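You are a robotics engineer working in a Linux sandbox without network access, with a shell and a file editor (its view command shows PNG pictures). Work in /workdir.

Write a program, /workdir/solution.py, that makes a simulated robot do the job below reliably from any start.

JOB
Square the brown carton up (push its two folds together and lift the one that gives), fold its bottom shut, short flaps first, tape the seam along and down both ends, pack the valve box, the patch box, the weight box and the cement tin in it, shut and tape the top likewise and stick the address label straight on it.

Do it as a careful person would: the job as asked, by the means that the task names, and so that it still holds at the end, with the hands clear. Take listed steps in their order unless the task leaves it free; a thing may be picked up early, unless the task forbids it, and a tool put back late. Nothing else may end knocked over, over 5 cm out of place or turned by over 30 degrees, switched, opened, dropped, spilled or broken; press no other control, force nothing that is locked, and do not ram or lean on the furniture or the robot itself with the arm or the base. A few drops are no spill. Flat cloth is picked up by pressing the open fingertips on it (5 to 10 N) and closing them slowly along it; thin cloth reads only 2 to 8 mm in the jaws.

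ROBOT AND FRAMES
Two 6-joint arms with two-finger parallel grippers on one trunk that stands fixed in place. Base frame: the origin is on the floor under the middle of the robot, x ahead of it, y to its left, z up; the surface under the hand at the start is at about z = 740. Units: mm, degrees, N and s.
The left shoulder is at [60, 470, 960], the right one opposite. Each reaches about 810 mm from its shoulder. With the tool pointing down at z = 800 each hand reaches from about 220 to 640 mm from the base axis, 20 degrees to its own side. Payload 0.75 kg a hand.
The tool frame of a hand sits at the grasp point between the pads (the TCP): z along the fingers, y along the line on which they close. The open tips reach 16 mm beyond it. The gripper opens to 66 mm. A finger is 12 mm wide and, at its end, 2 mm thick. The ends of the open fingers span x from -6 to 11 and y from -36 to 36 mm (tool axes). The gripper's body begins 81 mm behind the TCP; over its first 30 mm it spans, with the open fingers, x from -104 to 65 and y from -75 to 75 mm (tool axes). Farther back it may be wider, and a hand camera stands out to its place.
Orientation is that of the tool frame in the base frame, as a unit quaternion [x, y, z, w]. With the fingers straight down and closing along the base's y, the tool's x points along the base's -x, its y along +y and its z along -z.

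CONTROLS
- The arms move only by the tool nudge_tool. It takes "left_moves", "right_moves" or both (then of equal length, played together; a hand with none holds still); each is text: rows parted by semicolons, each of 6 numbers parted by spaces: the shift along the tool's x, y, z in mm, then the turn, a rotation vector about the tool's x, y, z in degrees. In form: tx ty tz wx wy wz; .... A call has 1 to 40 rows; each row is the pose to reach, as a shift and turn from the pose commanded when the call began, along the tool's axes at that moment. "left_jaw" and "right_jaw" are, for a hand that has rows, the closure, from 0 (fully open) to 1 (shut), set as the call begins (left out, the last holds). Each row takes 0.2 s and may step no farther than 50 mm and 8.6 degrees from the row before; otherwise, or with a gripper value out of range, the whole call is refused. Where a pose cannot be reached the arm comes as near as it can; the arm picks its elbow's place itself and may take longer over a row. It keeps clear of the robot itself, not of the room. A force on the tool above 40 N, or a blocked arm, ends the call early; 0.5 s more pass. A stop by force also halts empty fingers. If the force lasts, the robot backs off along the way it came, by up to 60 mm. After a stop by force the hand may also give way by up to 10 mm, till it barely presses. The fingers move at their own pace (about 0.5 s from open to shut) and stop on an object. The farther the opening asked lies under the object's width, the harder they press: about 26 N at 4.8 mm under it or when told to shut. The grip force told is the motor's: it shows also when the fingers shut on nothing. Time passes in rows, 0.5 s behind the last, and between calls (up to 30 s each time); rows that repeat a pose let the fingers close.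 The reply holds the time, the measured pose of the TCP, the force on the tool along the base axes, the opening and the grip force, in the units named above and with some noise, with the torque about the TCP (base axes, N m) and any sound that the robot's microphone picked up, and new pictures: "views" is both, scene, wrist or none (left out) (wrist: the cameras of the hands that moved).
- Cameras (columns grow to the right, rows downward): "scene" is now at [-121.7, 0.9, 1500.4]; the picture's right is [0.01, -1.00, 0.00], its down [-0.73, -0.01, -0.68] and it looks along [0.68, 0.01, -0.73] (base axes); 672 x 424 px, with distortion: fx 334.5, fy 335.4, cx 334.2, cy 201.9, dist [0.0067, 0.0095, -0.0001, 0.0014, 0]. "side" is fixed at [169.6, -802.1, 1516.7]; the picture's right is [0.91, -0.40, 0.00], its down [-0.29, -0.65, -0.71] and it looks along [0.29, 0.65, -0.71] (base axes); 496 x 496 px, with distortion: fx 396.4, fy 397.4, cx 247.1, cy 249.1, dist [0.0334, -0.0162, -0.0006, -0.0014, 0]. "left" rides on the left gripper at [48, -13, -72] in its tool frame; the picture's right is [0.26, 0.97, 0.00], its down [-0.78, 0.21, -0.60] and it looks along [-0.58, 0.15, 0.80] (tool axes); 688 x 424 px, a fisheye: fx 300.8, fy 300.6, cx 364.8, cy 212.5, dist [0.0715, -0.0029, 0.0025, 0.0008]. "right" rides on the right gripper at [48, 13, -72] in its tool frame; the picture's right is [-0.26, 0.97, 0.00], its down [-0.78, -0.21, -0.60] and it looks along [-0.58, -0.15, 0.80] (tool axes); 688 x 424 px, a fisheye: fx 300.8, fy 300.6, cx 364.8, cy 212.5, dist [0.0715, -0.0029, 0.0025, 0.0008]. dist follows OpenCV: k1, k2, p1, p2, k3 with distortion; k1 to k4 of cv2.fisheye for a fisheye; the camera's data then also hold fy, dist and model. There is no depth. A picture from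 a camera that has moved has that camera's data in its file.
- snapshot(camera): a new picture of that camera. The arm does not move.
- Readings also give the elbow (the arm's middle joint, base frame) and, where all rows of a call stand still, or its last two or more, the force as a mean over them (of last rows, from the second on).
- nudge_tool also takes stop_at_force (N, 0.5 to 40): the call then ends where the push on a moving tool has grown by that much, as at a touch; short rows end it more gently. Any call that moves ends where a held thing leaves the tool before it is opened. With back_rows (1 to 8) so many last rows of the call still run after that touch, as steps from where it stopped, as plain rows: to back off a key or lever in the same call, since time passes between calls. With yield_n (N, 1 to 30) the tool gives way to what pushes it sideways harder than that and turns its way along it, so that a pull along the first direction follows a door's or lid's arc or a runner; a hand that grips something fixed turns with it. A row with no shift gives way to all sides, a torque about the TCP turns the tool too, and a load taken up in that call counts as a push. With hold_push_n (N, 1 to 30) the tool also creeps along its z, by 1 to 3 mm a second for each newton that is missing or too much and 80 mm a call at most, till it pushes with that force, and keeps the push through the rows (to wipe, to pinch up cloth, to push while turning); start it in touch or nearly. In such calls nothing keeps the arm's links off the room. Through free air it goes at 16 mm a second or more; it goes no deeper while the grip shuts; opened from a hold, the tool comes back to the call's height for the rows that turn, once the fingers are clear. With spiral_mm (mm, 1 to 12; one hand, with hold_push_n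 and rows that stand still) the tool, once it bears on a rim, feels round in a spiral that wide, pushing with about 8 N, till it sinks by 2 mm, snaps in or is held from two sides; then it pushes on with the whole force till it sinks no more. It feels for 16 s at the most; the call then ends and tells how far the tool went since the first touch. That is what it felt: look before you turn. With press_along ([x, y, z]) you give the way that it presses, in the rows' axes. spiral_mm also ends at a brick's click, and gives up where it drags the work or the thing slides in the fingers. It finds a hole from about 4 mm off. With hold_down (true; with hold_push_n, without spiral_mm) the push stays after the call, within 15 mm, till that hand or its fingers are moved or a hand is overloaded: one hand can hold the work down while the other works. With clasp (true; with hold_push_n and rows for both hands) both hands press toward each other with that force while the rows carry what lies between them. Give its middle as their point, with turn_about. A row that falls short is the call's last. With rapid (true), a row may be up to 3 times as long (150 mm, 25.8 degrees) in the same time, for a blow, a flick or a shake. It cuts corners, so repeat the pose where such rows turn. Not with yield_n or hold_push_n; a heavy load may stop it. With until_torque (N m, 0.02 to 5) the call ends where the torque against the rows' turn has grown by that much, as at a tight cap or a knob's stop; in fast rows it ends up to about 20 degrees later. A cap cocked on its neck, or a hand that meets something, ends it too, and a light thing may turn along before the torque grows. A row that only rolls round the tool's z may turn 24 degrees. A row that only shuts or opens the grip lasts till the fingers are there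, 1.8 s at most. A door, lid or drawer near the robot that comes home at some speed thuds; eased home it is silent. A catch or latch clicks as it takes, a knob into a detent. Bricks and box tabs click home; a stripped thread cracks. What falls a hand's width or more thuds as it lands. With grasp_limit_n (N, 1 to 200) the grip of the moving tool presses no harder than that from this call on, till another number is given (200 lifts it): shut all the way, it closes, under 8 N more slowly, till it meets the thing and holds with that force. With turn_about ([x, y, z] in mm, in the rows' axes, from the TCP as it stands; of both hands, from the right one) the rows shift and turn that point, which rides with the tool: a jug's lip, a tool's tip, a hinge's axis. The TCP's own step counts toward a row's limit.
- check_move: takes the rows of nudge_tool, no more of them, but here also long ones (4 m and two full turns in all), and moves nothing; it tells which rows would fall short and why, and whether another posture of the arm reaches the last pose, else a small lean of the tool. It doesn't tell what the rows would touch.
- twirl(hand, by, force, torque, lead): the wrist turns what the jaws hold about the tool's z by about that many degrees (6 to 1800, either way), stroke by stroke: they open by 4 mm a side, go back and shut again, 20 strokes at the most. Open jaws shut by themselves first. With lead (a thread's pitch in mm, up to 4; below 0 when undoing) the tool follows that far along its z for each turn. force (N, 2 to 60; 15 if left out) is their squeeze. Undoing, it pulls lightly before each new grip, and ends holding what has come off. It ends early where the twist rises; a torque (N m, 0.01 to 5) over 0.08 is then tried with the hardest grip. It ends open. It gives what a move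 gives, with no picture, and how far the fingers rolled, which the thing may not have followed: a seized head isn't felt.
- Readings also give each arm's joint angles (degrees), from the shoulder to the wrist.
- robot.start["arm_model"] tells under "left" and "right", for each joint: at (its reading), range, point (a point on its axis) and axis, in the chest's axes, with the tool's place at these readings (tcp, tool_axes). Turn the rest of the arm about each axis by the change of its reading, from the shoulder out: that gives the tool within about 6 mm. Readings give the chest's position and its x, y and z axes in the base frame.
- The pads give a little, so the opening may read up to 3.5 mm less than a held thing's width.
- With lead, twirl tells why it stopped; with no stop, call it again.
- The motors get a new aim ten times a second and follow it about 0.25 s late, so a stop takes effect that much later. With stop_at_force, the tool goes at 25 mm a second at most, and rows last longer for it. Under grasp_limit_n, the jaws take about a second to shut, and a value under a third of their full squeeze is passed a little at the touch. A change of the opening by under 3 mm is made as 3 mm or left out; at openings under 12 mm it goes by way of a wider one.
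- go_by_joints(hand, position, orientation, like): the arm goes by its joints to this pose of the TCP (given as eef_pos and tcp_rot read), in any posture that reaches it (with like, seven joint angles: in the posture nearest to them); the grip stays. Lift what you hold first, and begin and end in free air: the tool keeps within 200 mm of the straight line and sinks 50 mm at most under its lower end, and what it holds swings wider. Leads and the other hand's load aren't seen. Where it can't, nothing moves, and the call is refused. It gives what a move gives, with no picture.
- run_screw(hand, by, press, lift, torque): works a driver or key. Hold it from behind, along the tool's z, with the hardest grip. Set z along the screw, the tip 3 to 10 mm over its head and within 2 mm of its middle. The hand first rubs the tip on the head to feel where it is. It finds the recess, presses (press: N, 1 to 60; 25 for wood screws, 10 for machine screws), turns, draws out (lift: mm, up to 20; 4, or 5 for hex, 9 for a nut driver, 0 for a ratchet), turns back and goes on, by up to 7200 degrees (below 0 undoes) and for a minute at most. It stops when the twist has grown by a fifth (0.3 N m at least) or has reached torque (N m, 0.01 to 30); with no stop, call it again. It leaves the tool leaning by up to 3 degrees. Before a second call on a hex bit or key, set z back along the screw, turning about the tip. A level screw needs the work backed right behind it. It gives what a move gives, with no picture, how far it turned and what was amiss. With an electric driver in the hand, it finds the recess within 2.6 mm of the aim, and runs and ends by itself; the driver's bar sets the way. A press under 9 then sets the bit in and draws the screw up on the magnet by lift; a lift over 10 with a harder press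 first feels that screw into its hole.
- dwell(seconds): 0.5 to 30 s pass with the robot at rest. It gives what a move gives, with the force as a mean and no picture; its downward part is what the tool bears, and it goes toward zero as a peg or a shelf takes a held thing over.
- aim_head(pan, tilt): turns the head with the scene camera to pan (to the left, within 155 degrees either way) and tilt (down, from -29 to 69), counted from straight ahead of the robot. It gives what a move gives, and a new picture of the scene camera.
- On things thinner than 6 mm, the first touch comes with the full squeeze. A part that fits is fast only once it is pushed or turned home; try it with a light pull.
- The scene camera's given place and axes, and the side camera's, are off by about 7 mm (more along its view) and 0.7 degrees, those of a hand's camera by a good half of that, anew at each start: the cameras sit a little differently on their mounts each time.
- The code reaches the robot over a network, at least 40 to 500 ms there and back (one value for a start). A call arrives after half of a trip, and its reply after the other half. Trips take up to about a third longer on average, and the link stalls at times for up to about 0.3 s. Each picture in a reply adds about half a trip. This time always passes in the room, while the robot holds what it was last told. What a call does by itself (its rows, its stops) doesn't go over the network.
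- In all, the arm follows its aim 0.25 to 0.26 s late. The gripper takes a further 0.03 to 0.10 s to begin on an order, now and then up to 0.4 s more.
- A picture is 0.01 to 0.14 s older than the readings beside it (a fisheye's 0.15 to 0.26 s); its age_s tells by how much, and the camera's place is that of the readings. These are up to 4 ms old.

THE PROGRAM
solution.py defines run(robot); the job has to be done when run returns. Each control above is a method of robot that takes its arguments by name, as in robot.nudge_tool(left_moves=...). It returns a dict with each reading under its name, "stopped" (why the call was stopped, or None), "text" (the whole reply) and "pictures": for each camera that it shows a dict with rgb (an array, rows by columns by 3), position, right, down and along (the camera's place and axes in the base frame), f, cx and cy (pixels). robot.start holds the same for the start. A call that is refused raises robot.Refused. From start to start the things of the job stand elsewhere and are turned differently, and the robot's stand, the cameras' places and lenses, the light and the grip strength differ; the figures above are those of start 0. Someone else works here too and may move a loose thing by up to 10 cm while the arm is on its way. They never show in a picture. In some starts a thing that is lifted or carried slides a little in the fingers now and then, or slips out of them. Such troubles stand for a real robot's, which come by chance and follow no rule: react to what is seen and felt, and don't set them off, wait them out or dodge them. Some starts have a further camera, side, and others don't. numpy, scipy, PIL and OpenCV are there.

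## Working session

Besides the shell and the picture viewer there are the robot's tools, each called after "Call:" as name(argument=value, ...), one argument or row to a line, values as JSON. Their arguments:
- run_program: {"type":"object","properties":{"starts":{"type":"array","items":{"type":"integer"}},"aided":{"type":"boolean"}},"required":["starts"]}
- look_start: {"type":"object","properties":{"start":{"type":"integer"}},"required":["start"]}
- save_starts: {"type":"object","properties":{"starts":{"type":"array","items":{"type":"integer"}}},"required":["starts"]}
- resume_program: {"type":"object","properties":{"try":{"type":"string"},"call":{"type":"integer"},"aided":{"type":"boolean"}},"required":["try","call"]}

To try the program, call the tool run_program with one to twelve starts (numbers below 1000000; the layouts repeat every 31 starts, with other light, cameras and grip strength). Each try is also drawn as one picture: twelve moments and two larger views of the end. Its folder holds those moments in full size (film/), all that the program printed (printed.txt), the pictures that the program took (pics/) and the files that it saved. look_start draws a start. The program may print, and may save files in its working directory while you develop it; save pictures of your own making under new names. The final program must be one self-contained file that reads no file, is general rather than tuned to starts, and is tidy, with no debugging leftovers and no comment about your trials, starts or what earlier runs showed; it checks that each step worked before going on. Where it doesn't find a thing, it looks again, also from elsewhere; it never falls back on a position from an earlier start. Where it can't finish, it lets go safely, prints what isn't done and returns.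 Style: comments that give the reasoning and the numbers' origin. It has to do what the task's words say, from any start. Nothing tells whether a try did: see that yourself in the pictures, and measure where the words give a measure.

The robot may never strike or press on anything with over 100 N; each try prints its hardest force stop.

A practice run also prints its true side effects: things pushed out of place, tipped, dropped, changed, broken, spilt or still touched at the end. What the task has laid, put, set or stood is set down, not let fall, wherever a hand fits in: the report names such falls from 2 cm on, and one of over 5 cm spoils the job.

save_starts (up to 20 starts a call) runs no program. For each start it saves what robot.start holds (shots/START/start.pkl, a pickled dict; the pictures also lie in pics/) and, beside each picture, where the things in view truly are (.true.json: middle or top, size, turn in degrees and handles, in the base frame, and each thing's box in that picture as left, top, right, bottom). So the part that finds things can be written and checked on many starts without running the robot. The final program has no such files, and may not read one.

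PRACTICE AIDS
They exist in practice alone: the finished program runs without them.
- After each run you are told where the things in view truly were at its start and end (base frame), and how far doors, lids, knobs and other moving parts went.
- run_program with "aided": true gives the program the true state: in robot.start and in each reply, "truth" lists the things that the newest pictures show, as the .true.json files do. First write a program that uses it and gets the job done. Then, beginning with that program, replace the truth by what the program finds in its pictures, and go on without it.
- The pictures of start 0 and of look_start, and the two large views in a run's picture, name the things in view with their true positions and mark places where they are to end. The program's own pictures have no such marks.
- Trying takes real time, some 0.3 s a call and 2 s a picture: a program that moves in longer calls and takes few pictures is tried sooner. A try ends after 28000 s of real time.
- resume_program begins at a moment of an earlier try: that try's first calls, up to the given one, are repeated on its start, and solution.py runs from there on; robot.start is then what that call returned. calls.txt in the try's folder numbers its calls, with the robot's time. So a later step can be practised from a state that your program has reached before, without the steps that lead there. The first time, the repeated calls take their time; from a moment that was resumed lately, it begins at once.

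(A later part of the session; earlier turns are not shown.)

```bash
cd /workdir && cat src/g_job.py
```

```text
# ---------------------------------------------------------------- the job

FIXED = ("stand", "back", "spares", "feeder", "gun")
# Angles of the four upper flaps: standing, shut, and as they spring back while they are folded one after the other.
UPRIGHT, SHUT = (0, 0, 0, 0), (90, 90, 90, 90)
HALF_FOLDED = ((65, 65, 0, 0), (75, 75, 40, 0), (75, 75, 40, 40))
# Where the roller presses on the end walls: the tape goes about 55 mm down, as on the picture board.
TAPE_HEIGHTS = (-9, -28, -44)
# Where the hands' cameras search for what the head's doesn't find.
LEFT_SPOTS = grid((330, 470, 600), (150, -100))
RIGHT_SPOTS = grid((440, 300, 580), (-680, -420))


def on_bench(point):
    return 200 < point[0] < 690 and -620 < point[1] < 700


class Job:
    def __init__(self, robot):
        self.bot = Mover(robot)
        self.goods, self.carried = {}, None
        self.gun = self.gun_home = self.hold = self.label = self.twist = self.flat = self.top = None
        self.squaring_spot = self.taping_spot = self.packing_spot = self.sweep = None
        self.again, self.opened, self.shut, self.skew = 0, False, False, 0.0

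    @property
    def room(self):
        return self.bot.room

    def steps(self):
        def shutting(side):
            return [(f"fold the {side}'s short flaps", self.fold_short), (f"fold the {side}'s long flaps", self.fold_long),
                    (f"tape the {side}", self.lay_tape), (f"put the gun back and check the {side}'s tape", self.finish_taping)]

        return ([("calibrate", self.bot.survey), ("find the things", self.look_round), ("make room", self.make_room),
                 ("square the carton up", self.square_up), ("stand it up", self.stand_up)]
                + shutting("bottom") + [("turn the carton over", self.turn_over)]
                + [(f"pack the {name}", functools.partial(self.pack, name)) for name in SIZES]
                + [("slide the carton back", self.slide_back)] + shutting("top")
                + [("stick the label on", self.stick_label), ("check the label", self.check_label)])

    def attempt(self, step, count=4):
        """Each step begins from how things are, so after trouble it can be done again."""
        for k in range(count):
            self.again = k
            try:
                if self.again:
                    self.recover()
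                return step()
            except Trouble as trouble:
                print("again:", trouble, [(f.name, f.lineno) for f in traceback.extract_tb(trouble.__traceback__)][1:4])  # dev
                if k == count - 1:
                    raise

    def recover(self):
        """Takes the hands out of touch, and sets a carried good down again or finds where it fell."""
        self.bot.back_off(R)
        if not self.holding_shut():
            self.bot.back_off(L)
        if self.carried and self.bot.arm[L].load is not None:
            self.set_down(self.carried[0])
        self.carried = None
        for name in [name for name in self.goods if name not in self.room.solids]:
            self.see_good(name)

    def let_go(self):
        """Leaves everything lying and the hands clear, as far as that can still be done."""
        for step in (self.recover, self.put_gun_back, lambda: self.bot.back_off(L), lambda: self.bot.clear_off(L, R)):
                step()

    # ------------------------------------------------------------ looking

    def note_good(self, good):
        self.goods[good.name] = good
        self.room.solids[good.name] = [good_solid(good)]
        t = Spy.T.get(good.name)  # dev
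        log(good.name, good.size, good.frame[:2, 3], round(yaw_of(good.frame)), t and ("err", good.frame[:2, 3] - t["centre"][:2], round(wrap(yaw_of(good.frame) - t["yaw"], 180)), t["tilt"]))  # dev

    def see_good(self, name):
        """Finds a good on the bench, or else in the open carton, and then strikes it off."""
        packing = self.top is not None and self.top[2, 3] < TABLE + ON_BOTTOM + 1 and self.top[2, 2] > 0.9
        for view in self.bot.views(L, [self.top[:2, 3], *LEFT_SPOTS] if packing else LEFT_SPOTS):
            for miss, good in find_good(view, name, on_bench):
                if packing and np.all(np.abs(at(inv(self.top), good.frame[:3, 3])[:2]) < (HALF_SHORT, HALF_LONG)):
                    log(name, "in carton", good.size, at(inv(self.top), good.frame[:3, 3]), "%.1f" % miss)  # dev
                    del self.goods[name]
                    return self.room.solids.pop(name, None)
                if miss < 4.5:
                    return self.note_good(good)
        raise Trouble(f"the {name} isn't seen")

    def note_gun(self, frame):
        self.gun = frame
        self.room.solids["gun"] = gun_solids(frame)
        log("gun", frame[:3, 3], round(yaw_of(frame)), frame[2, 2])  # dev

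    def see_flat(self, view, guess, reach, turn):
        x, support = locate(view, flat_model, [guess], reach, turn, (8, 8, 3))
        log("flat", x, "%.2f" % support, carton_words())  # dev
        if support < 0.4:
            raise Trouble("the flat carton isn't seen")
        self.flat = level(*x)
        self.room.solids["carton"] = [Solid(self.flat, (-FLAT_HALF, -FLAT_LONG, 0), (FLAT_HALF, 0, 14))]

    def look_round(self):
        bot = self.bot
        log(bot.errors)  # dev
        if self.again:
            bot.call("aim_head", pan=-8 + 6 * (-1) ** self.again, tilt=46 + 3 * self.again)
        bot.clear_off(L, R)
        view = bot.see()
        self.see_flat(view, (450, -20, 0), (140, 180), 36)
        self.see_label()
        for name in SIZES:
            self.see_good(name)
        if not self.see_gun():
            raise Trouble("the tape gun isn't seen")
        self.room.map_bench(view, [at(good.frame, good.corners) for good in self.goods.values()]
                            + [at(self.flat, block((-FLAT_HALF - 8, FLAT_HALF + 8), (-FLAT_LONG - 8, 8), (0, 12))),
                               at(self.label, block((-58, 90), (-62, 62), (-75, 0))),
                               at(self.gun, np.vstack([ring(-105, 59, 56, (-29, 29)), HANDLE, block((-180, 12), (-12, 32), (-29, 26))]))])

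    # ------------------------------------------------------------ planning

    def margin(self, paths, names=FIXED):
        """How well the hands can follow their poses: mm of room, or twice the degrees of joint slack if that is less."""
        return min(min(self.room.clearance(hand_balls(hand, chain(path, 40, 20)), only=names), 2 * ease(hand, path))
                   for hand, path in paths.items())

    def squaring_margin(self, flat, names=FIXED):
        margin = self.room.clearance(flat_balls(flat), only=names)
        margin = margin if margin < 0 else min(margin, self.margin(squaring_paths(flat), names))
        lying = lying_frame((*lying_spot(flat)[:2, 3], yaw_of(flat), 0))
        return margin if margin < 0 else min(margin, self.margin({R: standing_path(lying, self.taping_spot)}, names))

    def next_drag(self, flat, names=FIXED):
        """(point, shift, frames) of the drag that brings the flat carton nearest to its spot and touches least."""
        goal, options = flat_balls(self.squaring_spot)[:, :3], []
        for spot in grid((0, -90, 90), (-40, -110, -185, -240, -330), [0]):
            point = at(flat, spot)
            way = at(self.squaring_spot, spot) - point
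            for aside_by in (0, 20, -20) if point[0] > self.room.front + 20 else ():
                shift = way * min(1, 70 / (norm(way) + 1)) + aside_by * Y
                frames = dragged(flat, point, shift)
                balls = [flat_balls(frame) for frame in frames[1:]]
                if norm(shift) > 8:
                    squeeze = max(0, 10 - self.room.clearance(np.vstack(balls), only=names))
                    options.append((np.linalg.norm(balls[-1][:, :3] - goal, axis=1).mean() + 2 * squeeze, point, shift, frames))
        for _, point, shift, frames in sorted(options, key=lambda o: o[0]):
            if self.margin({R: [on_flat(point, 60), on_flat(point, 0), on_flat(point + shift, 0)]}) > 6:
                return point, shift, frames
        raise Trouble("the flat carton is out of reach")

    def plan(self):
        """Chooses where the carton is squared up, and notes all the room that the work will take."""
        front = self.room.front
        self.taping_spot = level(max(378, front + 95), -182, 40, TABLE + ON_FLAPS)
        self.packing_spot = level(max(345, front + 80), -55, 18, TABLE + ON_BOTTOM)
        spots = grid(np.arange(max(365, front + 70), 450, 15), np.arange(-96, 110, 12), (0, 10, -10))
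        best = 0
        for spot in sorted(spots, key=lambda s: norm((s - (385, -60, 5)) * (1, 0.6, 3))):
            margin = self.squaring_margin(level(*spot))
            if margin > best:
                best, self.squaring_spot = margin, level(*spot)
            if best > 14:
                break
        if best < 4:
            raise Trouble("no room to square the carton up")
        frames = [self.flat]
        for _ in range(6):
            if gap(frames[-1], self.squaring_spot)[0] > 10 or gap(frames[-1], self.squaring_spot)[1] > 3:
                frames += self.next_drag(frames[-1])[2]
        balls = [flat_balls(frame) for frame in frames]
        balls += [hand_balls(hand, chain(path, 20, 10)) for hand, path in squaring_paths(self.squaring_spot).items()]
        balls += [carton_balls(blend(self.taping_spot, shifted(self.packing_spot, 84 * Z), s), ON_FLAPS, 0) for s in (0, 0.5, 1)]
        balls += [hand_balls(L, [turning(*step, 18)[L] for step in turning_steps(self.packing_spot)], 0)]
        balls = np.vstack(balls)
        self.sweep = balls[balls[:, 2] - balls[:, 3] < TABLE + 70]
        log("plan", self.squaring_spot[:2, 3], round(yaw_of(self.squaring_spot)), "margin %.0f" % best, "front", front, self.room.left, np.array(gap(frames[-1], self.squaring_spot)), "touch %.0f" % self.room.clearance(np.vstack([flat_balls(f) for f in frames]), only=FIXED), len(frames))  # dev

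    # ------------------------------------------------------------ the goods

    def in_the_way(self, good):
        return good_solid(good).clearance(self.sweep) < 12

    def awkward(self, good):
        """Whether the good is easier to take now than it will be when it is to be packed."""
        holds = self.holds(good)
        return holds and not self.packing(good, self.packing_spot, min(8, holds[0][0] - 3))

    def holds(self, good, top=None, gone=()):
        """The grasps that there are room and reach for: (score, slant, grasp, wrist's bend), best first.
        The open carton stands at top, and the goods named in gone are packed."""
        found = []
        for slant, grasp in grasps(good):
            path = taking(good.frame @ grasp)
            balls = hand_balls(L, path[:3] + [backed(path[2], 20)], good.opening)
            room = self.room.clearance(balls, skip=(good.name, "carton", *gone))
            room = room if top is None else min(room, carton_solid(top, FLAP).clearance(balls))
            # The balls are some mm fatter than the fingers.
            if room > -4:
                found += [(min(room, 10) + min(slack, 15) / 3, slant, grasp, np.sign(q[4])) for slack, q in ways(L, path) if slack > 2]
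        return sorted(found, key=lambda f: -f[0])

    def packing(self, good, top, least=-4):
        """A grasp, the wrist's bend and the way into the carton, or None. The good should come down nearly level."""
        wanted = SLOTS[good.name][2]
        holds = self.holds(good, top, list(SIZES)[:list(SIZES).index(good.name)])
        for score, slant, grasp, bend in sorted(holds, key=lambda h: abs(h[1] - wanted) / 2 - h[0]):
            if abs(slant - wanted) < 20 and score > least:
                return grasp, bend, packing_path(top, good, grasp)
        return None

    def parking(self, good, top=None):
        """A grasp, the wrist's bend and the nearest place out of the way from where the good can be packed, or None."""
        here, room, holds = good.frame, self.room, self.holds(good, top)
        yaws = (yaw_of(here),) if good.round else (-40, 0, 45, 90, 140, 180, -135, -90)
        spots = grid(np.arange(room.front + 35, 620, 15), np.arange(60, room.left - 30, 15), yaws)
        others = [name for name in self.goods if name != good.name] + ["stand"]
        for spot in sorted(spots, key=lambda s: norm(s[:2] - here[:2, 3]) + 0.3 * abs(wrap(s[2] - yaw_of(here)))) if holds else ():
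            there = good.moved(level(*spot))
            balls = placed(there.frame, good_balls(good))
            if (balls[:, 0].min() < room.front + 12 or balls[:, 1].max() > room.left - 15 or room.clearance(balls, only=FIXED) < 14
                    or room.clearance(balls, only=others) < 28 or good_solid(there).clearance(self.sweep) < 22
                    or not self.packing(there, self.packing_spot, 12)):
                continue
            again = [hold for hold in self.holds(there) if hold[0] > 9]
            for _, _, grasp, bend in holds:
                if any(np.allclose(grasp, hold[2]) and bend == hold[3] for hold in again):
                    return grasp, bend, there
        return None

    def take(self, name, choose):
        """Grasps a good. choose(good) gives (grasp, wrist's bend, where it is to go); that last is returned.

        The hand's camera looks last, as the good may have been moved while the arm was on its way."""
        bot, arm = self.bot, self.bot.arm[L]
        for look in range(4):
            before = self.goods[name]
            choice = choose(before)
            if choice is None:
                raise Trouble(f"no way to take the {name}")
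            grasp, bend, goal = choice
            bot.travel(L, taking(before.frame @ grasp), bend)
            bot.grip({L: before.opening}, 2)
            found = find_good(bot.see(L), name, lambda p: norm(p[:2] - before.frame[:2, 3]) < 130)
            if found and found[0][0] < 3.5:
                good = found[0][1]
                turn = 0 if good.round else wrap(yaw_of(good.frame) - yaw_of(before.frame), 180)
                self.note_good(good.moved(level(*good.frame[:2, 3], yaw_of(before.frame) + turn)))
                if good.size == before.size and gap(good.frame, before.frame)[0] < 15 and abs(turn) < 12:
                    break
            elif look < 3:
                self.see_good(name)
        else:
            # The fingers may hide a good from their own camera; the head's fit is then good enough for the jaws.
            if self.goods[name] is not before:
                raise Trouble(f"the {name} isn't seen clearly")
        good = self.goods[name]
        path = taking(good.frame @ grasp)
        bot.move({L: path[1]})
        bot.settle(L)
        bot.move({L: path[2]}, mm=12)
        bot.settle(L)
        rep("at good", [L])  # dev
        del self.room.solids[name]
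        # Enough for the heaviest good, and gentle on the boxes.
        bot.grip({L: 0}, 7, grasp_limit_n=15)
< truncated lines 273-298 >
        if self.again and self.sweep is None:
            self.look_round()
        self.plan()
        unmoved = list(self.goods.values())
        while True:
            waiting = sorted(filter(self.in_the_way, unmoved), key=lambda good: -good.frame[1, 3])
            # A good that is hemmed in is freed by moving its nearest neighbour.
            near = sorted(unmoved, key=lambda good: gap(good.frame, waiting[0].frame)[0]) if waiting else []
            good = next((good for good in waiting + list(filter(self.awkward, unmoved)) + near if self.parking(good)), None)
            if good is None:
                break
            self.set_down(self.take(good.name, self.parking))
            unmoved.remove(good)
        if waiting:
            raise Trouble(f"the {waiting[0].name} can't be moved out of the way")

    # ------------------------------------------------------------ squaring up

    def slide_flat(self):
        """Presses on the flat carton and drags it to the chosen spot: the pads hold it better than the bench does."""
        bot, around = self.bot, FIXED + tuple(SIZES)
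        bot.clear_off(L)
        for drags in range(12):
            bot.clear_off(R)
            self.see_flat(bot.see(), (*self.flat[:2, 3], yaw_of(self.flat)), (110, 110), 24)
            far, turn = gap(self.flat, self.squaring_spot)
            log("margin", self.squaring_margin(self.flat, around), far, turn)  # dev
            if far < 25 + 5 * drags and turn < 6 + drags and self.squaring_margin(self.flat, around) > 8 - drags:
                return
            point, shift, frames = self.next_drag(self.flat, around)
            bot.travel(R, [on_flat(point, 60), on_flat(point, -7), on_flat(point + shift, -7)])
            bot.move({R: on_flat(point, 2)}, mm=12, jaws={R: 0})
            # 6 mm of give in the arm presses with about 14 N, and then the hand trails by 4 mm.
            bot.press({R: -3 * Z}, {R: 5})
            bot.shift({R: shift + 4 * unit(shift)}, mm=12, rest=1)
            bot.shift({R: 70 * Z}, mm=20)
            self.flat = frames[-1]
        raise Trouble("the flat carton won't slide")

    def pry_open(self):
        """Pushes the folds together and carries the right one up, till the walls stand. Returns the flat carton's frame."""
        bot, left, right = self.bot, self.bot.arm[L], self.bot.arm[R]
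        paths = squaring_paths(self.flat)
        for hand in (L, R):
            bot.travel(hand, paths[hand])
        bot.move({hand: shifted(paths[hand][1], 18 * Z) for hand in (L, R)}, jaws={L: OPEN, R: OPEN})
        bot.settle(L, R)
        # Both hands feel for the bench. The left stays pressed on it, as a stop. The right fold is 4 mm above it.
        bot.shift({L: -18 * Z, R: -18 * Z}, mm=6)
        bot.press({L: -2.5 * Z, R: -2 * Z}, {L: 5.5, R: 3})
        rep("touch")  # dev
        if max(at(arm.pose, TIP * Z)[2] for arm in (left, right)) > TABLE + 11:
            raise Trouble("a hand has come down on the flat carton")
        height = right.pose[2, 3] + 4
        bot.move({R: pose((*right.aim[:2, 3], height), right.aim[:3, :3])})
        bot.settle(R)
        # With less than about 24 N the carton tips up without opening.
        push = self.flat[:3, 1]
        for _ in range(16):
            bot.shift({R: 5 * push + np.clip(height - right.pose[2, 3], -2, 2) * Z}, mm=3)
            if right.lag(push) > 19 or right.force @ push < -28:
                break
        else:
            raise Trouble("the flat carton gives no hold")
        log("push", "lag %.1f" % right.lag(push), "z %.1f" % (right.pose[2, 3] - height), right.force, left.force)  # dev
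        bot.shift({R: 45 * Z + 3 * push}, mm=5)
        kt("lifted"); rep("", [R])  # dev
        flat = self.flat @ pose((0, at(inv(self.flat) @ left.pose, TIP * Z)[1], 0))
        bot.move({R: [raising(flat, angle) for angle in (22, 30, 40, 48)]}, mm=6, deg=3)
        kt("48"); rep("", [R])  # dev
        # The left hand leans back, out of the rising wall's way.
        bot.move({L: at_left_fold(flat, -3, 2, 50), R: raising(flat, 56)}, mm=5, deg=3)
        bot.send({R: [raising(flat, angle) for angle in range(58, 87, 2)]})
        kt("86"); rep("", [R])  # dev
        bot.move({L: [shifted(left.aim, 40 * Z), shearing(flat @ pose(-120 * Y), 90)[L]]}, mm=10, deg=3)
        return flat

    def bend(self, base, start, end):
        """Bends the walls from the angle start to end, and holds them while the creases set."""
        bot, home, back = self.bot, lying_spot(self.flat), end < 90
        path = [shearing(blend(base, home, s), start + s * (end - start), 0, back) for s in np.linspace(0, 1, 20)]
        bot.move({hand: [step[hand] for step in path] for hand in (L, R)}, mm=10)
        kt("bent %d" % end); rep()  # dev
        bot.call("dwell", seconds=15)
        path = [shearing(home, angle, out, back) for angle, out in ((end, 0), ((end + 90) / 2, 3), (90, 10), (90, 40))]
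        bot.move({hand: [step[hand] for step in path] + [shifted(path[-1][hand], 50 * Z)] for hand in (L, R)}, mm=10)

    def fit_lying(self, view, skews):
        home = lying_spot(self.flat)
        guesses = [(*at(home, (0, HALF_SHORT * sin(skew), 0))[:2], yaw_of(home), skew) for skew in skews]
        return locate(view, lying_model, guesses, *(((90, 90), 30) if self.again else ((36, 60), 9)), (8, 8, 3, 8))

    def see_lying(self, skews):
        """Returns the frame under the lying carton, and by how much its walls lean."""
        self.bot.clear_off(L, R)
        x, support = self.fit_lying(self.bot.see(), skews)
        log("lying", x, "%.2f" % support, carton_words())  # dev
        if support < 0.4:
            raise Trouble("the opened carton isn't seen")
        self.top = lying_frame(x)
        wide = 125 + abs(HALF_SHORT * sin(x[3]))
        self.room.solids["carton"] = [Solid(level(*x[:3]), (-140, -wide, 0), (140, wide, 180))]
        return level(*x[:3]) @ pose(-HALF_SHORT * sin(x[3]) * Y), x[3]

    def square_up(self):
        """The creases keep about 0.7 of a bend that is held, more or less by the card; so bend, look and bend again."""
        bot, end = self.bot, 126
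        if not self.opened:
            self.slide_flat()
            self.flat, self.opened = self.pry_open(), True
            self.room.solids["carton"] = [Solid(lying_spot(self.flat), (-150, -150, 0), (150, 150, 180))]
            self.bend(self.flat @ pose(-120 * Y), 90, end)
        for _ in range(5):
            base, skew = self.see_lying((-30, -15, 0, 15))
            # Friction in the creases holds the walls anywhere within some degrees; that is put right once it stands.
            if -5 < skew < 10:
                return
            end = min(140, max(end, 110) - 0.8 * skew) if skew < 0 else 75
            path = [shearing(base, 90 + skew, out, skew > 0) for out in (40, 0)]
            for hand in (L, R):
                bot.travel(hand, [shifted(path[0][hand], 50 * Z), path[0][hand], shearing(lying_spot(self.flat), end, 0, skew > 0)[hand]])
            bot.move({hand: [step[hand] for step in path] for hand in (L, R)}, mm=15, jaws={L: OPEN, R: OPEN})
            self.bend(base, 90 + skew, end)
        raise Trouble("the carton won't stay square")

    def stands(self):
        self.bot.clear_off(L, R)
        view = self.bot.see()
        standing, lying = self.fit_standing(view, self.taping_spot, [UPRIGHT], 2)[1], self.fit_lying(view, [0])[1]
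        log("stands %.2f lies %.2f" % (standing, lying))  # dev
        return standing > lying

    def stand_up(self):
        if not (self.again and self.stands()):
            if self.again:
                self.square_up()
            self.tip_up()
            if not self.stands():
                raise Trouble("the carton has fallen back")
        self.top = self.taping_spot
        self.see_flaps(UPRIGHT, doubt=1)

    def tip_up(self):
        bot = self.bot
        path = standing_path(self.top, self.taping_spot)
        bot.grip({R: 44}, 1)
        bot.travel(R, path)
        bot.settle(R)
        bot.move({R: path[1]}, mm=15)
        bot.grip({R: 0})
        rep("pinched", [R])  # dev
        bot.move({R: path[2:-1]}, mm=12, deg=4, rest=2)
        kt("up"); rep("", [R])  # dev
        bot.grip({R: 30})
        bot.move({R: path[-1]}, mm=15)
        self.note_standing(self.taping_spot, FLAP)

    def note_standing(self, top, above):
        self.top = top
        self.room.solids["carton"] = [carton_solid(top, above)]

    def fit_standing(self, view, top, guesses, doubt):
        """guesses: for the upper flaps. The greater the doubt (0 to 2), the farther round top the carton is sought."""
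        reach, turn = ((18, 6), (42, 15), (108, 30))[doubt]
        # Once it is taped, it stays square.
        skews = ((0,), (0, -12), (0, -15, -30))[doubt * (self.gun_home is None)]
        guesses = [(*top[:2, 3], yaw_of(top), skew, *flaps) for flaps in guesses for skew in skews]
        return locate(view, standing_model(top[2, 3] - TABLE), guesses, (reach, reach), turn, (8, 8, 3, 3, 8, 8, 8, 8))

    def see_standing(self, *guesses, doubt=None):
        """Finds the standing carton again. Returns the angles of its upper flaps."""
        view = self.bot.see()
        x, support = self.fit_standing(view, self.top, guesses, 2 * bool(self.again) if doubt is None else doubt)
        log("standing", x, "%.2f" % support, carton_words())  # dev
        if support < 0.4 and doubt != 2:
            return self.see_standing(*guesses, doubt=2)
        if support < 0.4:
            raise Trouble("the carton isn't seen standing")
        top = level(*x[:3], self.top[2, 3])
        self.skew, self.shut = x[3], looks_shut(view, top)
        flaps = vec(*SHUT) if self.shut else x[4:]
        self.note_standing(top, FLAP * cos(np.abs(flaps).min()))
        return flaps

    def see_flaps(self, *guesses, doubt=None):
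        """As see_standing, with the hands clear. A carton that is off its place for folding and taping is put there;
        both arms reach across it, so there is little play to either side."""
        self.bot.clear_off(L, R)
        flaps = self.see_standing(*guesses or (UPRIGHT, *HALF_FOLDED, SHUT), doubt=doubt)
        if np.any(gap(self.top, self.taping_spot) > vec(30, 10)) or abs(self.top[1, 3] - self.taping_spot[1, 3]) > 17:
            self.slide_to(self.taping_spot, flaps)
        return flaps

    # ------------------------------------------------------------ folding

    def fold_short(self):
        """Both short flaps at once, so that the pushes cancel; far past level and held there, as they spring back."""
        bot = self.bot
        if self.again:
            self.see_flaps()
        if self.top[2, 3] > TABLE + ON_BOTTOM + 1:
            self.true_up()
        arcs = {hand: [pushing_short(self.top, hand, angle) for angle in range(0, 121, 10)] for hand in (L, R)}
        for hand in (L, R):
            bot.travel(hand, [pushing_short(self.top, hand, 0, 40)] + arcs[hand])
        bot.grip({L: OPEN, R: OPEN}, 1)
        bot.settle(L, R)
        bot.move(arcs, mm=8)
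        kt("short"); rep()  # dev
        bot.call("dwell", seconds=10)
        bot.move({hand: [pushing_short(self.top, hand, angle, off) for angle, off in ((100, 4), (80, 6), (50, 15), (20, 50))]
                  for hand in (L, R)}, mm=15)
        bot.clear_off(L, R)
        if self.see_standing(HALF_FOLDED[0])[:2].min() < 45:
            raise Trouble("the short flaps don't stay folded")

    def fold_long(self, begun=False):
        """The short flaps have to be level, or the long ones jam on them: the right fingers wedge them down.
        That is no longer needed once the far flap leans over them."""
        far = 0
        if begun or self.again:
            self.bot.back_off(L)
            flaps = self.see_flaps()
            far = flaps[2] * (flaps[2] > 15)
            if not far and flaps[:2].min() < 45:
                self.fold_short()
        bot, top, right = self.bot, self.top, self.bot.arm[R]
        bot.travel(R, [wedging(top, 120), wedging(top, -33), straddling(top, 0, 60), straddling(top, 90, 60), straddling(top, 90, -45)])
        bot.travel(L, [pinching(top, far, -45)] + [pinching(top, angle) for angle in (far, 55, 80)])
        bot.grip({L: OPEN, R: OPEN}, 1)
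        if not far:
            bot.move({R: wedging(top, 45)})
            bot.settle(L, R)
            bot.move({R: wedging(top, -16)}, mm=6)
            # A little give in the jaws keeps the flaps' edges from snapping past level.
            bot.grip({R: right.width - 2.5}, 2)
            bot.move({R: wedging(top, -33)}, mm=4)
            kt("wedged"); rep("", [R])  # dev
        bot.move({L: pinching(top, far)}, mm=15)
        bot.grip({L: 0}, grasp_limit_n=200)
        rep("pinch", [L])  # dev
        bot.move({L: [pinching(top, angle) for angle in np.linspace(far, 55, 12)]})
        kt("55"); rep()  # dev
        bot.grip({R: 10})
        bot.move({R: wedging(top, 110)}, mm=15)
        bot.move({L: [pinching(top, angle) for angle in range(60, 81, 5)]})
        kt("80"); rep("", [L])  # dev
        # The near flap is pushed close to the left hand, which keeps the carton from sliding and turning.
        beside = straddling(top, 0, 60, 28)
        bot.move({R: [shifted(beside, 56 * Z), beside]}, mm=20, deg=8, jaws={R: OPEN})
        bot.move({R: [straddling(top, angle, 60) for angle in range(0, 81, 10)]}, mm=6)
        kt("near"); rep()  # dev
        bot.call("dwell", seconds=5)
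        bot.move({R: [straddling(top, 60, 60, 3), straddling(top, 40, 60, 14), straddling(top, 30, 60, 24), straddling(top, 30, -45, 24)]}, mm=15)
        kt("over"); rep("", [R])  # dev
        bot.move({R: [straddling(top, angle, -45) for angle in (40, 50, 60, 68)]}, mm=6)
        bot.move({L: pinching(top, 66)}, deg=4)
        bot.grip({L: 22})
        kt("hand over"); rep()  # dev
        bot.move({L: [pinching(top, 66, -18), shifted(pinching(top, 66, -30), 50 * Z)]}, mm=12)
        bot.move({R: [straddling(top, 80, -45), straddling(top, 90, -45), straddling(top, 90, -45, -10)]}, mm=5, rest=2)
        kt("shut"); rep("", [R])  # dev
        self.note_standing(top, 2)
        self.hold_shut()
        kt("held"); rep()  # dev
        bot.shift({R: 70 * Z}, mm=12)
        if not self.holding_shut():
            raise Trouble("the long flaps don't lie flat")

    def hold_shut(self):
        bot = self.bot
        bot.grip({L: OPEN}, 1)
        bot.travel(L, [holding_seam(self.top, 50), holding_seam(self.top, -55)])
        bot.settle(L)
        bot.move({L: holding_seam(self.top, -30)}, mm=8, rest=2)

    def holding_shut(self):
        """Whether the left fingertips are on the seam, no higher than flaps that lie flat would let them be."""
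        if self.top is None:
            return False
        x, y, z = at(inv(self.top) @ self.bot.arm[L].pose, TIP * Z)
        log("seam hold", vec(x, y, z))  # dev
        return abs(x) < 20 and abs(y - 20) < 30 and -12 < z < 14
```

```bash
cd /workdir && cat src/h_job.py
```

```text
    # ------------------------------------------------------------ taping

    def see_gun(self, *views):
        """Looks for the gun lying as it should: in the given pictures, and then in the head's and the right hand's."""
        gun = next((gun for gun in map(find_gun, itertools.chain(views, self.bot.views(R, RIGHT_SPOTS[:2]))) if gun is not None), None)
        if gun is not None:
            self.note_gun(gun)
        return gun is not None

    def fetching_way(self, gun):
        """Straight to its place if there are reach and room for that, and else part of the way."""
        def margin(path):
            return min(ease(R, path), self.room.clearance(hand_balls(R, path, 50), skip=("gun",)))

        hands = list(itertools.product((0, 20, -20), (1, -1)))
        whole = max((fetching(gun, self.gun_home, along, *hand, extra) for along in (-270, -252, -234) for hand in hands for extra in (0, 360)),
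                    key=lambda path: min(8, margin(path)))
        return whole if margin(whole) > 2 else max((pulling(gun, self.gun_home, *hand) for hand in hands), key=margin)

    def gun_is_home(self, mm=30):
        """The jaws may turn it by up to 12 degrees."""
        return self.gun_home is None or np.all(gap(self.gun @ pose(GUN_CENTRE), self.gun_home @ pose(GUN_CENTRE)) < vec(mm, 20))

    def fetch_gun(self):
        """Makes sure that the gun lies where it belongs; it may have slipped out of the hand."""
        bot = self.bot
        for _ in range(4):
            gun = next((gun for gun in map(find_gun_anyhow, bot.views(R, RIGHT_SPOTS)) if gun is not None), None)
            if gun is None:
                break
            self.note_gun(gun)
            if self.gun_is_home():
                return
            bot.travel(R, self.fetching_way(gun))
            bot.grip({R: 50}, 3)
            closer = find_gun_anyhow(bot.see(R))
            self.note_gun(gun if closer is None else closer)
            path = self.fetching_way(self.gun)
            bot.travel(R, path)
            bot.settle(R)
            bot.move({R: path[1]}, mm=12)
            del self.room.solids["gun"]
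            bot.grip({R: 0}, 7, grasp_limit_n=200)
            rep("tail", [R])  # dev
            if abs(bot.arm[R].width - 22) < 5:
                bot.move({R: path[2:]}, mm=12, deg=5)
            bot.grip({R: 50})
            bot.move({R: backed(bot.arm[R].aim, 90)}, mm=20)
        raise Trouble("the tape gun can't be put in its place")

    def see_held_gun(self):
        """The gun shifts in the jaws under load, so its place in them is taken anew before each stretch."""
        bot, arm = self.bot, self.bot.arm[R]
        bot.grip({R: 0}, 1)
        view, model, fits = bot.see(R), held_gun_model(arm.pose), []
        for along in (-196, -208, -184):
            guesses = grid((37, 43, 49, 55), [0], [along], (-20, -14, -8, -2), range(-8, 13, 4))
            fits += [fit_edges([view], model, guess, (4, 0.7, 5, 5, 5), (24, 12, 6, 3)) for guess in guesses]
            x, support = max(fits, key=lambda f: f[1])
            log("held", x, "%.2f" % support, "w", arm.width, "roller", (inv(self.top) @ arm.pose @ inv(on_handle(*x)))[:3, 3])  # dev
            if support > 0.72:
                break
        if support < 0.58:
            raise Trouble("the tape gun isn't seen in the hand")
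        self.hold = x
        arm.carry(placed(inv(on_handle(*x)), GUN_BALLS))

    def take_gun(self):
        bot, arm = self.bot, self.bot.arm[R]
        if "gun" not in self.room.solids:
            self.fetch_gun()
        for _ in range(3):
            before = self.gun
            bot.travel(R, gun_path(before), 1)
            bot.grip({R: OPEN}, 2)
            if not self.see_gun(bot.see(R)):
                del self.room.solids["gun"]
                raise Trouble("the tape gun isn't seen")
            if gap(before, self.gun)[0] < 30:
                break
        # Its place is where it was first found, or where someone has put it since.
        if self.gun_home is None or not self.gun_is_home(42):
            self.gun_home = self.gun
        path = gun_path(self.gun)
        bot.travel(R, path[1:], 1)
        bot.settle(R)
        bot.move({R: path[2]}, mm=12)
        bot.settle(R)
        # A light grip lets the gun swing to its stop as it is lifted; only then is it gripped hard.
        bot.grip({R: 0}, 7, grasp_limit_n=14)
        if abs(arm.width - 22) > 5:
            raise Trouble("the tape gun's handle isn't in the jaws")
        del self.room.solids["gun"]
        self.hold = vec(48, 0, -194, -9)
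        arm.carry(placed(inv(on_handle(*self.hold)), GUN_BALLS))
        bot.move({R: path[3]}, mm=12, rest=2)
        bot.grip({R: 0}, grasp_limit_n=200)
        self.see_held_gun()

    def put_gun_back(self):
        bot, arm = self.bot, self.bot.arm[R]
        if arm.load is not None:
            if not self.holding_shut():
                bot.clear_off(L)
            with contextlib.suppress(Trouble):
                self.see_held_gun()
            path = laying_down(self.gun_home, self.hold)
            bot.travel(R, [shifted(path[0], 50 * Z)] + path, 1)
            bot.settle(R)
            for tool in path:
                bot.move({R: tool}, mm=8)
                if arm.lag(-Z) > 8:
                    break
            rep("laid", [R])  # dev
            arm.load = None
            bot.grip({R: OPEN})
            bot.move({R: backed(arm.aim, 90)}, mm=20)
        if self.gun_home is not None:
            self.fetch_gun()

    def roller(self):
        """Where the roller has got to on the carton."""
        return (inv(self.top) @ self.bot.arm[R].pose @ inv(on_handle(*self.hold)))[:3, 3]

    def roll(self, *stations, mm=8):
        """Takes the roller through stations (as for rolling). Tells whether tape was heard coming off."""
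        bot, arm = self.bot, self.bot.arm[R]
        bot.heard.clear()
        bot.move({R: [rolling(self.top, *s) @ on_handle(*self.hold) for s in stations]}, mm=mm, deg=4)
        log(vec(*stations[-1]), "lag", self.top[:3, :3].T @ (arm.pose - arm.aim)[:3, 3], "at", self.roller(), arm.width, *self.bot.heard)  # dev
        # As the handle twists in the jaws it pries them open, by 3 mm at some 15 degrees.
        if arm.width > arm.load_width + 3:
            raise Trouble("the tape gun has caught on something")
        return "rip" in bot.heard

    def grip_gives(self):
        return self.bot.arm[R].width > self.bot.arm[R].load_width + 0.5

    def overpressed(self, way):
        """The tape takes from 3 to 5 N on; at about twice that the carton slides. At the near end the joints'
        friction makes for 2 mm more of lag."""
        return self.bot.arm[R].lag(self.top[:3, :3] @ way) > 9 + 2 * (way[1] < 0) or self.grip_gives()

    def hover(self, *stations):
        self.roll(*stations, mm=16)
        self.bot.settle(R)
        self.see_held_gun()

    def at_far_end(self, along, height):
        """The station there. The more squarely the gun points at a wall, the harder it can press before it twists in
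        the jaws; but low on the upright carton its roll would come down on the bench."""
        return -along, height, np.interp(self.top[2, 3] + height - TABLE, (66, 84), (150, 153))

    def at_near_end(self, along, height):
        """Here the hand would come down on the robot's stand, and the arm is nearly stretched. The bank lifts the
        hand and keeps the handle's tail against the palm. Bank and swing may add up to 14 degrees; at 20 no tape takes."""
        for tilts in ((pitch, *tilt) for pitch in range(5, 20) for tilt in ((11, 8), (7, 12))):
            tools = [rolling(self.top, y, height, *tilts) @ on_handle(*self.hold) for y in (148, 125)]
            if ease(R, tools, 1) > 3 and all(ik(R, tool, self.bot.arm[R].q)[2] > BENT + 6 and self.bot.over_stand(R, tool) for tool in tools):
                break
        return along, height, *tilts

    def tape_wall(self, end, station, heights):
        """The tape takes in stretches of 20 mm. In each the roller presses harder step by step till that is heard,
        and the left hand pushes back against it; it stops if the carton slides. The gun's weight makes the arm sag.
        Where the grip gives first, the stretch gets a second go."""
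        along, sag, wall, finished = 140, 6, 131, set()
        self.hover(station(148, heights[0] + sag))
        self.bot.shift({L: 8 * end * self.top[:3, 1]})
        for height in (height for height in np.repeat(heights, 2) if height not in finished):
            if self.grip_gives():
                along = 140
                self.hover(station(148, height + sag))
            for _ in range(9):
                if self.roll(station(along, height + sag), mm=4):
                    wall = abs(self.roller()[1])
                    finished.add(height)
                    break
                if self.overpressed(-end * Y) or abs(self.roller()[1]) < wall - 5:
                    along += 2.5
                    break
                along, sag = along - 2.5, sag + np.clip(height - self.roller()[2], -2, 2)
            if not self.grip_gives():
                finished.add(height)

    def tape_along(self, height, stops):
        for along in stops:
            self.roll((along, height, 90))
            # It rolls freely with under 3 mm of lag.
            if self.bot.arm[R].lag(self.top[:3, 1]) > 8:
                raise Trouble("the roller is caught")

    def see_far_end(self):
        """The right hand's picture of the shut carton, and the carton's frame in it. That is within 2 mm of where this
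        hand will find it, while the head's may be 8 mm off."""
        top = self.top
        view = self.bot.look_from(R, [at(top, (aside_by, -250, 190)) for aside_by in (0, -50, -100, -150)], at(top, -100 * Y))
        if view is None:
            raise Trouble("the carton's far end is out of reach")
        x, support = max((fit_edges([view], shut_model(top), guess, (6, 6, 2, 3), (16, 8, 4, 2))
                          for guess in grid([0], (-8, 0, 8), [0], [2])), key=lambda f: f[1])
        log("far end", x, "%.2f" % support)  # dev
        return view, top @ level(*x) if support > 0.2 else top

    def hold_for_taping(self):
        if self.holding_shut():
            self.see_standing(SHUT, doubt=0)
        if not self.holding_shut():
            self.bot.back_off(L)
            self.see_flaps(SHUT, HALF_FOLDED[2])
            if self.shut:
                self.hold_shut()
            else:
                self.fold_long(begun=True)
        self.bot.move({L: holding_seam(self.top, -55)}, mm=8)

    def lay_tape(self):
        bot = self.bot
        if self.again:
            self.put_gun_back()
        bot.clear_off(R)
        self.hold_for_taping()
        top = self.top = at_level(self.see_far_end()[1], self.top[2, 3] - TABLE)
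        self.take_gun()
        route = [(-200, 20, 135), (-150, -38, 153), (-113, 35, 90), (110, 0, 90), (148, -6, 19, 7, 12), (160, 110, 70)]
        bot.travel(R, [rolling(top, *s) @ on_handle(*self.hold) for s in route], 1)
        self.see_held_gun()
        self.tape_wall(-1, self.at_far_end, TAPE_HEIGHTS[::-1])
        self.hover((-150, 5, 150), (-140, 38, 115), (-113, 35, 90))
        for height in range(14, -10, -2):
            if self.roll((-113, height, 90), mm=4) or self.overpressed(-Z):
                break
        height -= 4
        self.tape_along(height, (-113, -95, -35))
        # The roller holds the flaps while the left hand changes over.
        bot.shift({L: 110 * Z}, mm=15)
        bot.grip({L: 0}, 1)
        bot.travel(L, [holding_aside(top, 50), holding_aside(top, -40)])
        bot.move({L: holding_aside(top, -40)}, mm=8)
        self.tape_along(height, (35, 110))
        self.roll((120, 30, 85), (146, 20, 55), mm=12)
        self.tape_wall(1, self.at_near_end, TAPE_HEIGHTS)
        kt("taped")  # dev
        # Drawn away from the carton, the tape parts at the blade.
        self.roll((146, -24, 22), (158, 0, 50), (160, 110, 70), mm=12)
        bot.shift({L: 100 * Z}, mm=15)

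    def tape_is_whole(self):
        """The head sees the top and the near end; the right hand looks at the far end, and at the top once more."""
        bot = self.bot
        bot.clear_off(L, R)
        self.see_standing(SHUT, HALF_FOLDED[2])
        if not self.shut:
            return False
        spots = np.vstack([grid([0], np.linspace(-110, 110, 12), [2]), grid([0], (125, -125), (-12, -31))])
        marks = np.array([tape_marks(view, top, spots) for view, top in ((bot.see(), self.top), self.see_far_end())])
        log("tape", (100 * marks).round())  # dev
        return marks.max(0)[:12].min() > 0.04 and marks.max(0)[12:].min() > 0.2

    def finish_taping(self):
        """A gap in the tape gets a second strip over it."""
        for strips in range(3):
            self.put_gun_back()
            if self.tape_is_whole():
                return
            print("tape has a gap")  # dev
            if strips < 2:
                self.lay_tape()
        raise Trouble("the tape has a gap")

    # ------------------------------------------------------------ moving the carton

    def clasp(self, hands, steps, jaws):
        """Takes the carton between the hands and through some steps. hands(*step, mm off the walls) gives their poses."""
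        bot, way = self.bot, steps[0][0][:3, 1]

        def poses(some, out):
            return {hand: [hands(*step, out)[hand] for step in some] for hand in (L, R)}

        bot.grip(jaws, 1)
        for hand, beside in poses(steps, 18).items():
            bot.travel(hand, [shifted(beside[0], 70 * Z)] + beside + poses(steps[-1:], -10)[hand])
        bot.move(poses(steps[:1], 18), mm=20)
        bot.settle(L, R)
        # 13 mm of give between the two arms clasps with about 10 N. With the joints' friction on top of it,
        # much more would read as a force stop; so the clasp is also eased for the last step.
        for out in range(-3, -22, -2):
            bot.move(poses(steps[:1], out), mm=6, rest=1)
            give = sum(arm.lag(MIRROR[hand] * way) for hand, arm in bot.arm.items())
            log("give", out, round(give, 1), *[arm.force for arm in bot.arm.values()])  # dev
            if give > 8:
                break
        else:
            raise Trouble("the carton isn't between the hands")
        out -= (13 - give) / 2
        held = poses(steps[:-1], out)
        bot.move({hand: held[hand] + poses(steps[-1:], out + 1.5)[hand] for hand in (L, R)}, mm=10, deg=5, rest=1)
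        kt("carried"); rep()  # dev
        bot.move(poses(steps[-1:], 18), mm=5)
        bot.shift({L: 70 * Z, R: 70 * Z}, mm=12)

    def true_up(self):
        """The standing carton may have sheared, and its flaps would then jam. It is held for 5 s some way past square."""
        for k in range(5):
            if abs(self.skew) < 5 + k / 2:
                return
            past = np.clip(-(0.3 + 0.2 * k) * self.skew, -15, 15)
            axis = at_level(self.top, ON_FLAPS - 24)
            self.clasp(truing, [(axis, twist, askew_for_reach(axis)) for twist in [self.skew] + [past] * 25 + [0]], {L: OPEN, R: 0})
            self.see_flaps()
        raise Trouble("the carton won't stand square")

    def slide_to(self, spot, flaps):
        """Slides the standing carton over the bench."""
        height = self.top[2, 3] - TABLE
        goal = at_level(spot, height)
        for slides in range(5):
            self.bot.clear_off(L, R)
            self.see_standing(flaps, doubt=1)
            far, turn = gap(self.top, goal)
            if far < 14 + 5 * slides and turn < 4 + slides:
                return
            route = [self.top, goal]
            # The tips can't hold the full carton sideways; so it is first turned the way that it is to go.
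            if far > 50:
                way = (goal - self.top)[:3, 3]
                heading = np.clip(wrap(math.degrees(math.atan2(-way[0], way[1])), 180), 8, 40)
                route[1:1] = [level(*frame[:2, 3], heading, frame[2, 3]) for frame in route]
            # Hands that come askew turn the carton as they clasp it.
            route = [axis @ askew_for_reach(axis) for axis in (at_level(frame, height - 24) for frame in route)]
            self.clasp(shoving, [(axis,) for axis in chain(route, 40, 10)], {L: 0, R: OPEN})
            self.note_standing(goal, FLAP * cos(flaps[0]))
        raise Trouble("the carton won't slide to its place")

    def see_roll(self):
        """By how many degrees the taped carton is still to be turned over."""
        self.bot.clear_off(L, R)
        view, down, up = self.bot.see(), at_level(self.top, ON_FLAPS), at_level(self.top, ON_BOTTOM)
        fits = {180: self.fit_standing(view, down, [SHUT], 2), 0: self.fit_standing(view, up, [UPRIGHT], 2),
                90: locate(view, half_turned_model, [(*up[:2, 3], yaw_of(up))], (108, 108), 30, (8, 8, 3))}
        # Both ways up have much the same outline, so the light on the upper end has a say.
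        even = looks_shut(view, level(*fits[0][0][:3], down[2, 3]))
        log("turned", even, {k: (f[0][:3], round(f[1], 2)) for k, f in fits.items()})  # dev
        roll = max(fits, key=lambda roll: fits[roll][1] - 0.08 * (roll == (0 if even else 180)))
        self.note_standing(level(*fits[roll][0][:3], (down if roll else up)[2, 3]) @ pose(24 * X * (roll == 90)), FLAP * (roll == 0))
        return roll

    def turn_over(self):
        roll = self.see_roll() if self.again else 180
        if roll == 180:
            self.slide_to(self.packing_spot, SHUT)
        if roll:
            # With the tips far apart, only one of them would bear if the hand is a degree askew.
            self.clasp(turning, turning_steps(self.top, roll), {L: 0, R: 26})
            if self.see_roll():
                raise Trouble("the carton hasn't turned over")

    # ------------------------------------------------------------ packing

    def pack(self, name):
        bot = self.bot
        if name not in self.goods:
            return
        self.slide_to(self.packing_spot, UPRIGHT)
        # A good that has slipped or been moved may first need a better place, and the carton out of the way for that.
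        if not self.packing(self.goods[name], self.top):
            if not self.parking(self.goods[name], self.top):
                self.slide_back()
            self.set_down(self.take(name, lambda good: self.parking(good, self.top)))
            self.slide_to(self.packing_spot, UPRIGHT)
        path = self.take(name, lambda good: self.packing(good, self.top))
        bot.travel(L, path)
        bot.settle(L)
        # The hand has 15 mm to spare between the long flaps. If it lands on the edge of one, it tries to either side.
        for inward in (0, 9, -9):
            above, tool = (shifted(p, -inward * np.sign(SLOTS[name][0]) * self.top[:3, 0]) for p in path[1:])
            bot.move({L: [above, shifted(tool, 25 * Z)]}, mm=14)
            log("lowered", inward, "lag %.1f" % bot.arm[L].lag(-Z), bot.arm[L].force)  # dev
            if bot.arm[L].lag(-Z) < 8:
                break
        else:
            raise Trouble("the hand doesn't fit between the flaps")
        bot.settle(L)
        bot.move({L: shifted(tool, -2 * Z)}, mm=6, rest=1)
        rep("put", [L])  # dev
        self.release()
        bot.move({L: [above, path[0]]}, mm=16)
        self.see_good(name)
        if name in self.goods:
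            raise Trouble(f"the {name} isn't in the carton")

    def slide_back(self):
        """The flaps are lower now, so the hand that folds them needs more room from the robot's own stand."""
        self.taping_spot = at_level(shifted(self.taping_spot, max(0, 400 - self.taping_spot[0, 3]) * X), ON_BOTTOM)
        self.slide_to(self.taping_spot, UPRIGHT)

    # ------------------------------------------------------------ the label

    def see_label(self):
        label = find_label(self.bot.see(), FEEDER_TOP, LABEL_WHITE, 0, lambda p: p[0] > 400 and on_bench(p))
        if label is None:
            raise Trouble("the label isn't seen on its feeder")
        log("label", label[:2, 3], round(yaw_of(label), 1))  # dev
        self.label, self.room.solids["feeder"] = label, feeder_solids(label)

    def take_label(self):
        """The fingers come askew by the twist; without it, the wrist would be straight over the carton."""
        bot = self.bot

        def margin(choice):
            path = peeling(self.label, *choice)
            return min(self.room.clearance(hand_balls(L, path[:3], 26), skip=("feeder",)), ease(L, path), ease(L, sticking(self.top, choice[1])))

        for _ in range(3):
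            bot.clear_off(L)
            self.see_label()
            choice = max(itertools.product((20, 30), (-38, -30, -22, 0, 15, 22)), key=margin)
            bot.travel(L, peeling(self.label, *choice))
            bot.grip({L: 26}, 3)
            x, support = fit_edges([bot.see(L)], label_model(FEEDER_TOP), (*self.label[:2, 3], yaw_of(self.label)), (4, 4, 2), (14, 8, 4))
            log("label way", choice, round(margin(choice)), x, "%.2f" % support)  # dev
            if support > 0.3:
                break
        path = peeling(level(*x, FEEDER_TOP) if support > 0.3 else self.label, *choice)
        for tool in path[1:3]:
            bot.move({L: tool}, mm=10)
            bot.settle(L)
        bot.grip({L: 0}, 6, grasp_limit_n=200)
        bot.move({L: path[3:]}, mm=6)
        bot.arm[L].carry(points_as_balls([(0, 0, 60)], 10))
        self.twist = choice[1]

    def see_held_label(self):
        """The label's turn and shift in the left fingers, as the right hand's camera sees it hanging."""
        bot, top = self.bot, self.top
        bot.grip({R: OPEN}, 1)
        bot.travel(L, sticking(top, self.twist))
        for along, height in ((125, 85), (140, 70), (110, 100)):
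            bot.travel(R, [dabbing(top, along, height), dabbing(top, 45, 0), dabbing(top, -50, 0)])
            bot.settle(L, R)
            bot.grip({L: 0}, 1)
            view, pinch = bot.see(R), bot.arm[L].pose @ inv(on_label(0, self.twist)) @ pose((15 - LABEL_HALF[0]) * X)
            x, support = max((fit_edges([view], held_label_model(pinch), guess, (6, 6, 8, 6), (24, 12, 6, 3))
                              for guess in grid((-6, 6), [0], (-12, 0, 12), (10, 17))), key=lambda f: f[1])
            log("held label", x, "%.2f" % support)  # dev
            if support > 0.45:
                return x[2], x[1]
        # If it is still on its feeder, the fingers have missed it.
        bot.clear_off(R, L)
        self.see_label()
        bot.arm[L].load = None
        raise Trouble("the label isn't in the fingers")

    def stick_label(self):
        bot = self.bot
        if self.label is None:
            return
        if bot.arm[L].load is None:
            bot.clear_off(L, R)
            self.see_standing(SHUT)
            self.take_label()
        top = self.top
        turn, across = self.see_held_label()
        path = sticking(top, self.twist - turn, -across)
        bot.grip({R: 46}, 1)
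        bot.move({L: path[0]})
        bot.settle(L)
        self.label = bot.arm[L].load = None
        bot.move({L: path[1:]}, mm=5)
        # The right hand presses the label down, and holds it while the left finger is drawn off the glue.
        # It dabs with about 10 N, as a wipe would drag the carton along.
        dabs = [[dabbing(top, along, height) for height in (12, -6, -6, 12)] for along in range(50, -51, -10)]
        bot.move({R: sum(dabs[:5], []) + dabs[5][:3]}, mm=9)
        bot.move({L: shifted(path[-1], 5 * Z)}, jaws={L: 14}, rest=3)
        bot.move({L: [shifted(path[-1], top[:3, :3] @ d) for d in ((0, 35, 7), (0, 65, 90))]}, mm=8)
        bot.move({R: dabs[5][3:] + sum(dabs[6:], []) + [dabbing(top, -50, 70)]}, mm=9)

    def check_label(self):
        bot = self.bot
        bot.clear_off(L, R)
        self.see_standing(SHUT)
        place = label_place(self.top)
        label = find_label(bot.see(), place[2, 3], LABEL_SHEET, yaw_of(place), lambda p: norm((p - place[:3, 3])[:2]) < 60)
        if label is None:
            raise Trouble("the label isn't seen on the carton")
        log("stuck", (inv(place) @ label)[:2, 3], wrap(yaw_of(label) - yaw_of(place), 180), Spy.T.get("address label"))  # dev
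        if abs(wrap(yaw_of(label) - yaw_of(place), 180)) > 8:
            raise Trouble("the label is askew")


def run(robot):
    job = Job(robot)
    steps = job.steps()
    for k, (_, step) in enumerate(steps):
        try:
            job.attempt(step)
        except Exception as trouble:
            job.let_go()
            print(f"Stopped, as {trouble}. Not done: {'; '.join(words for words, _ in steps[k:])}.")
            return
    print("Done: the carton is packed, taped and labelled.")
```

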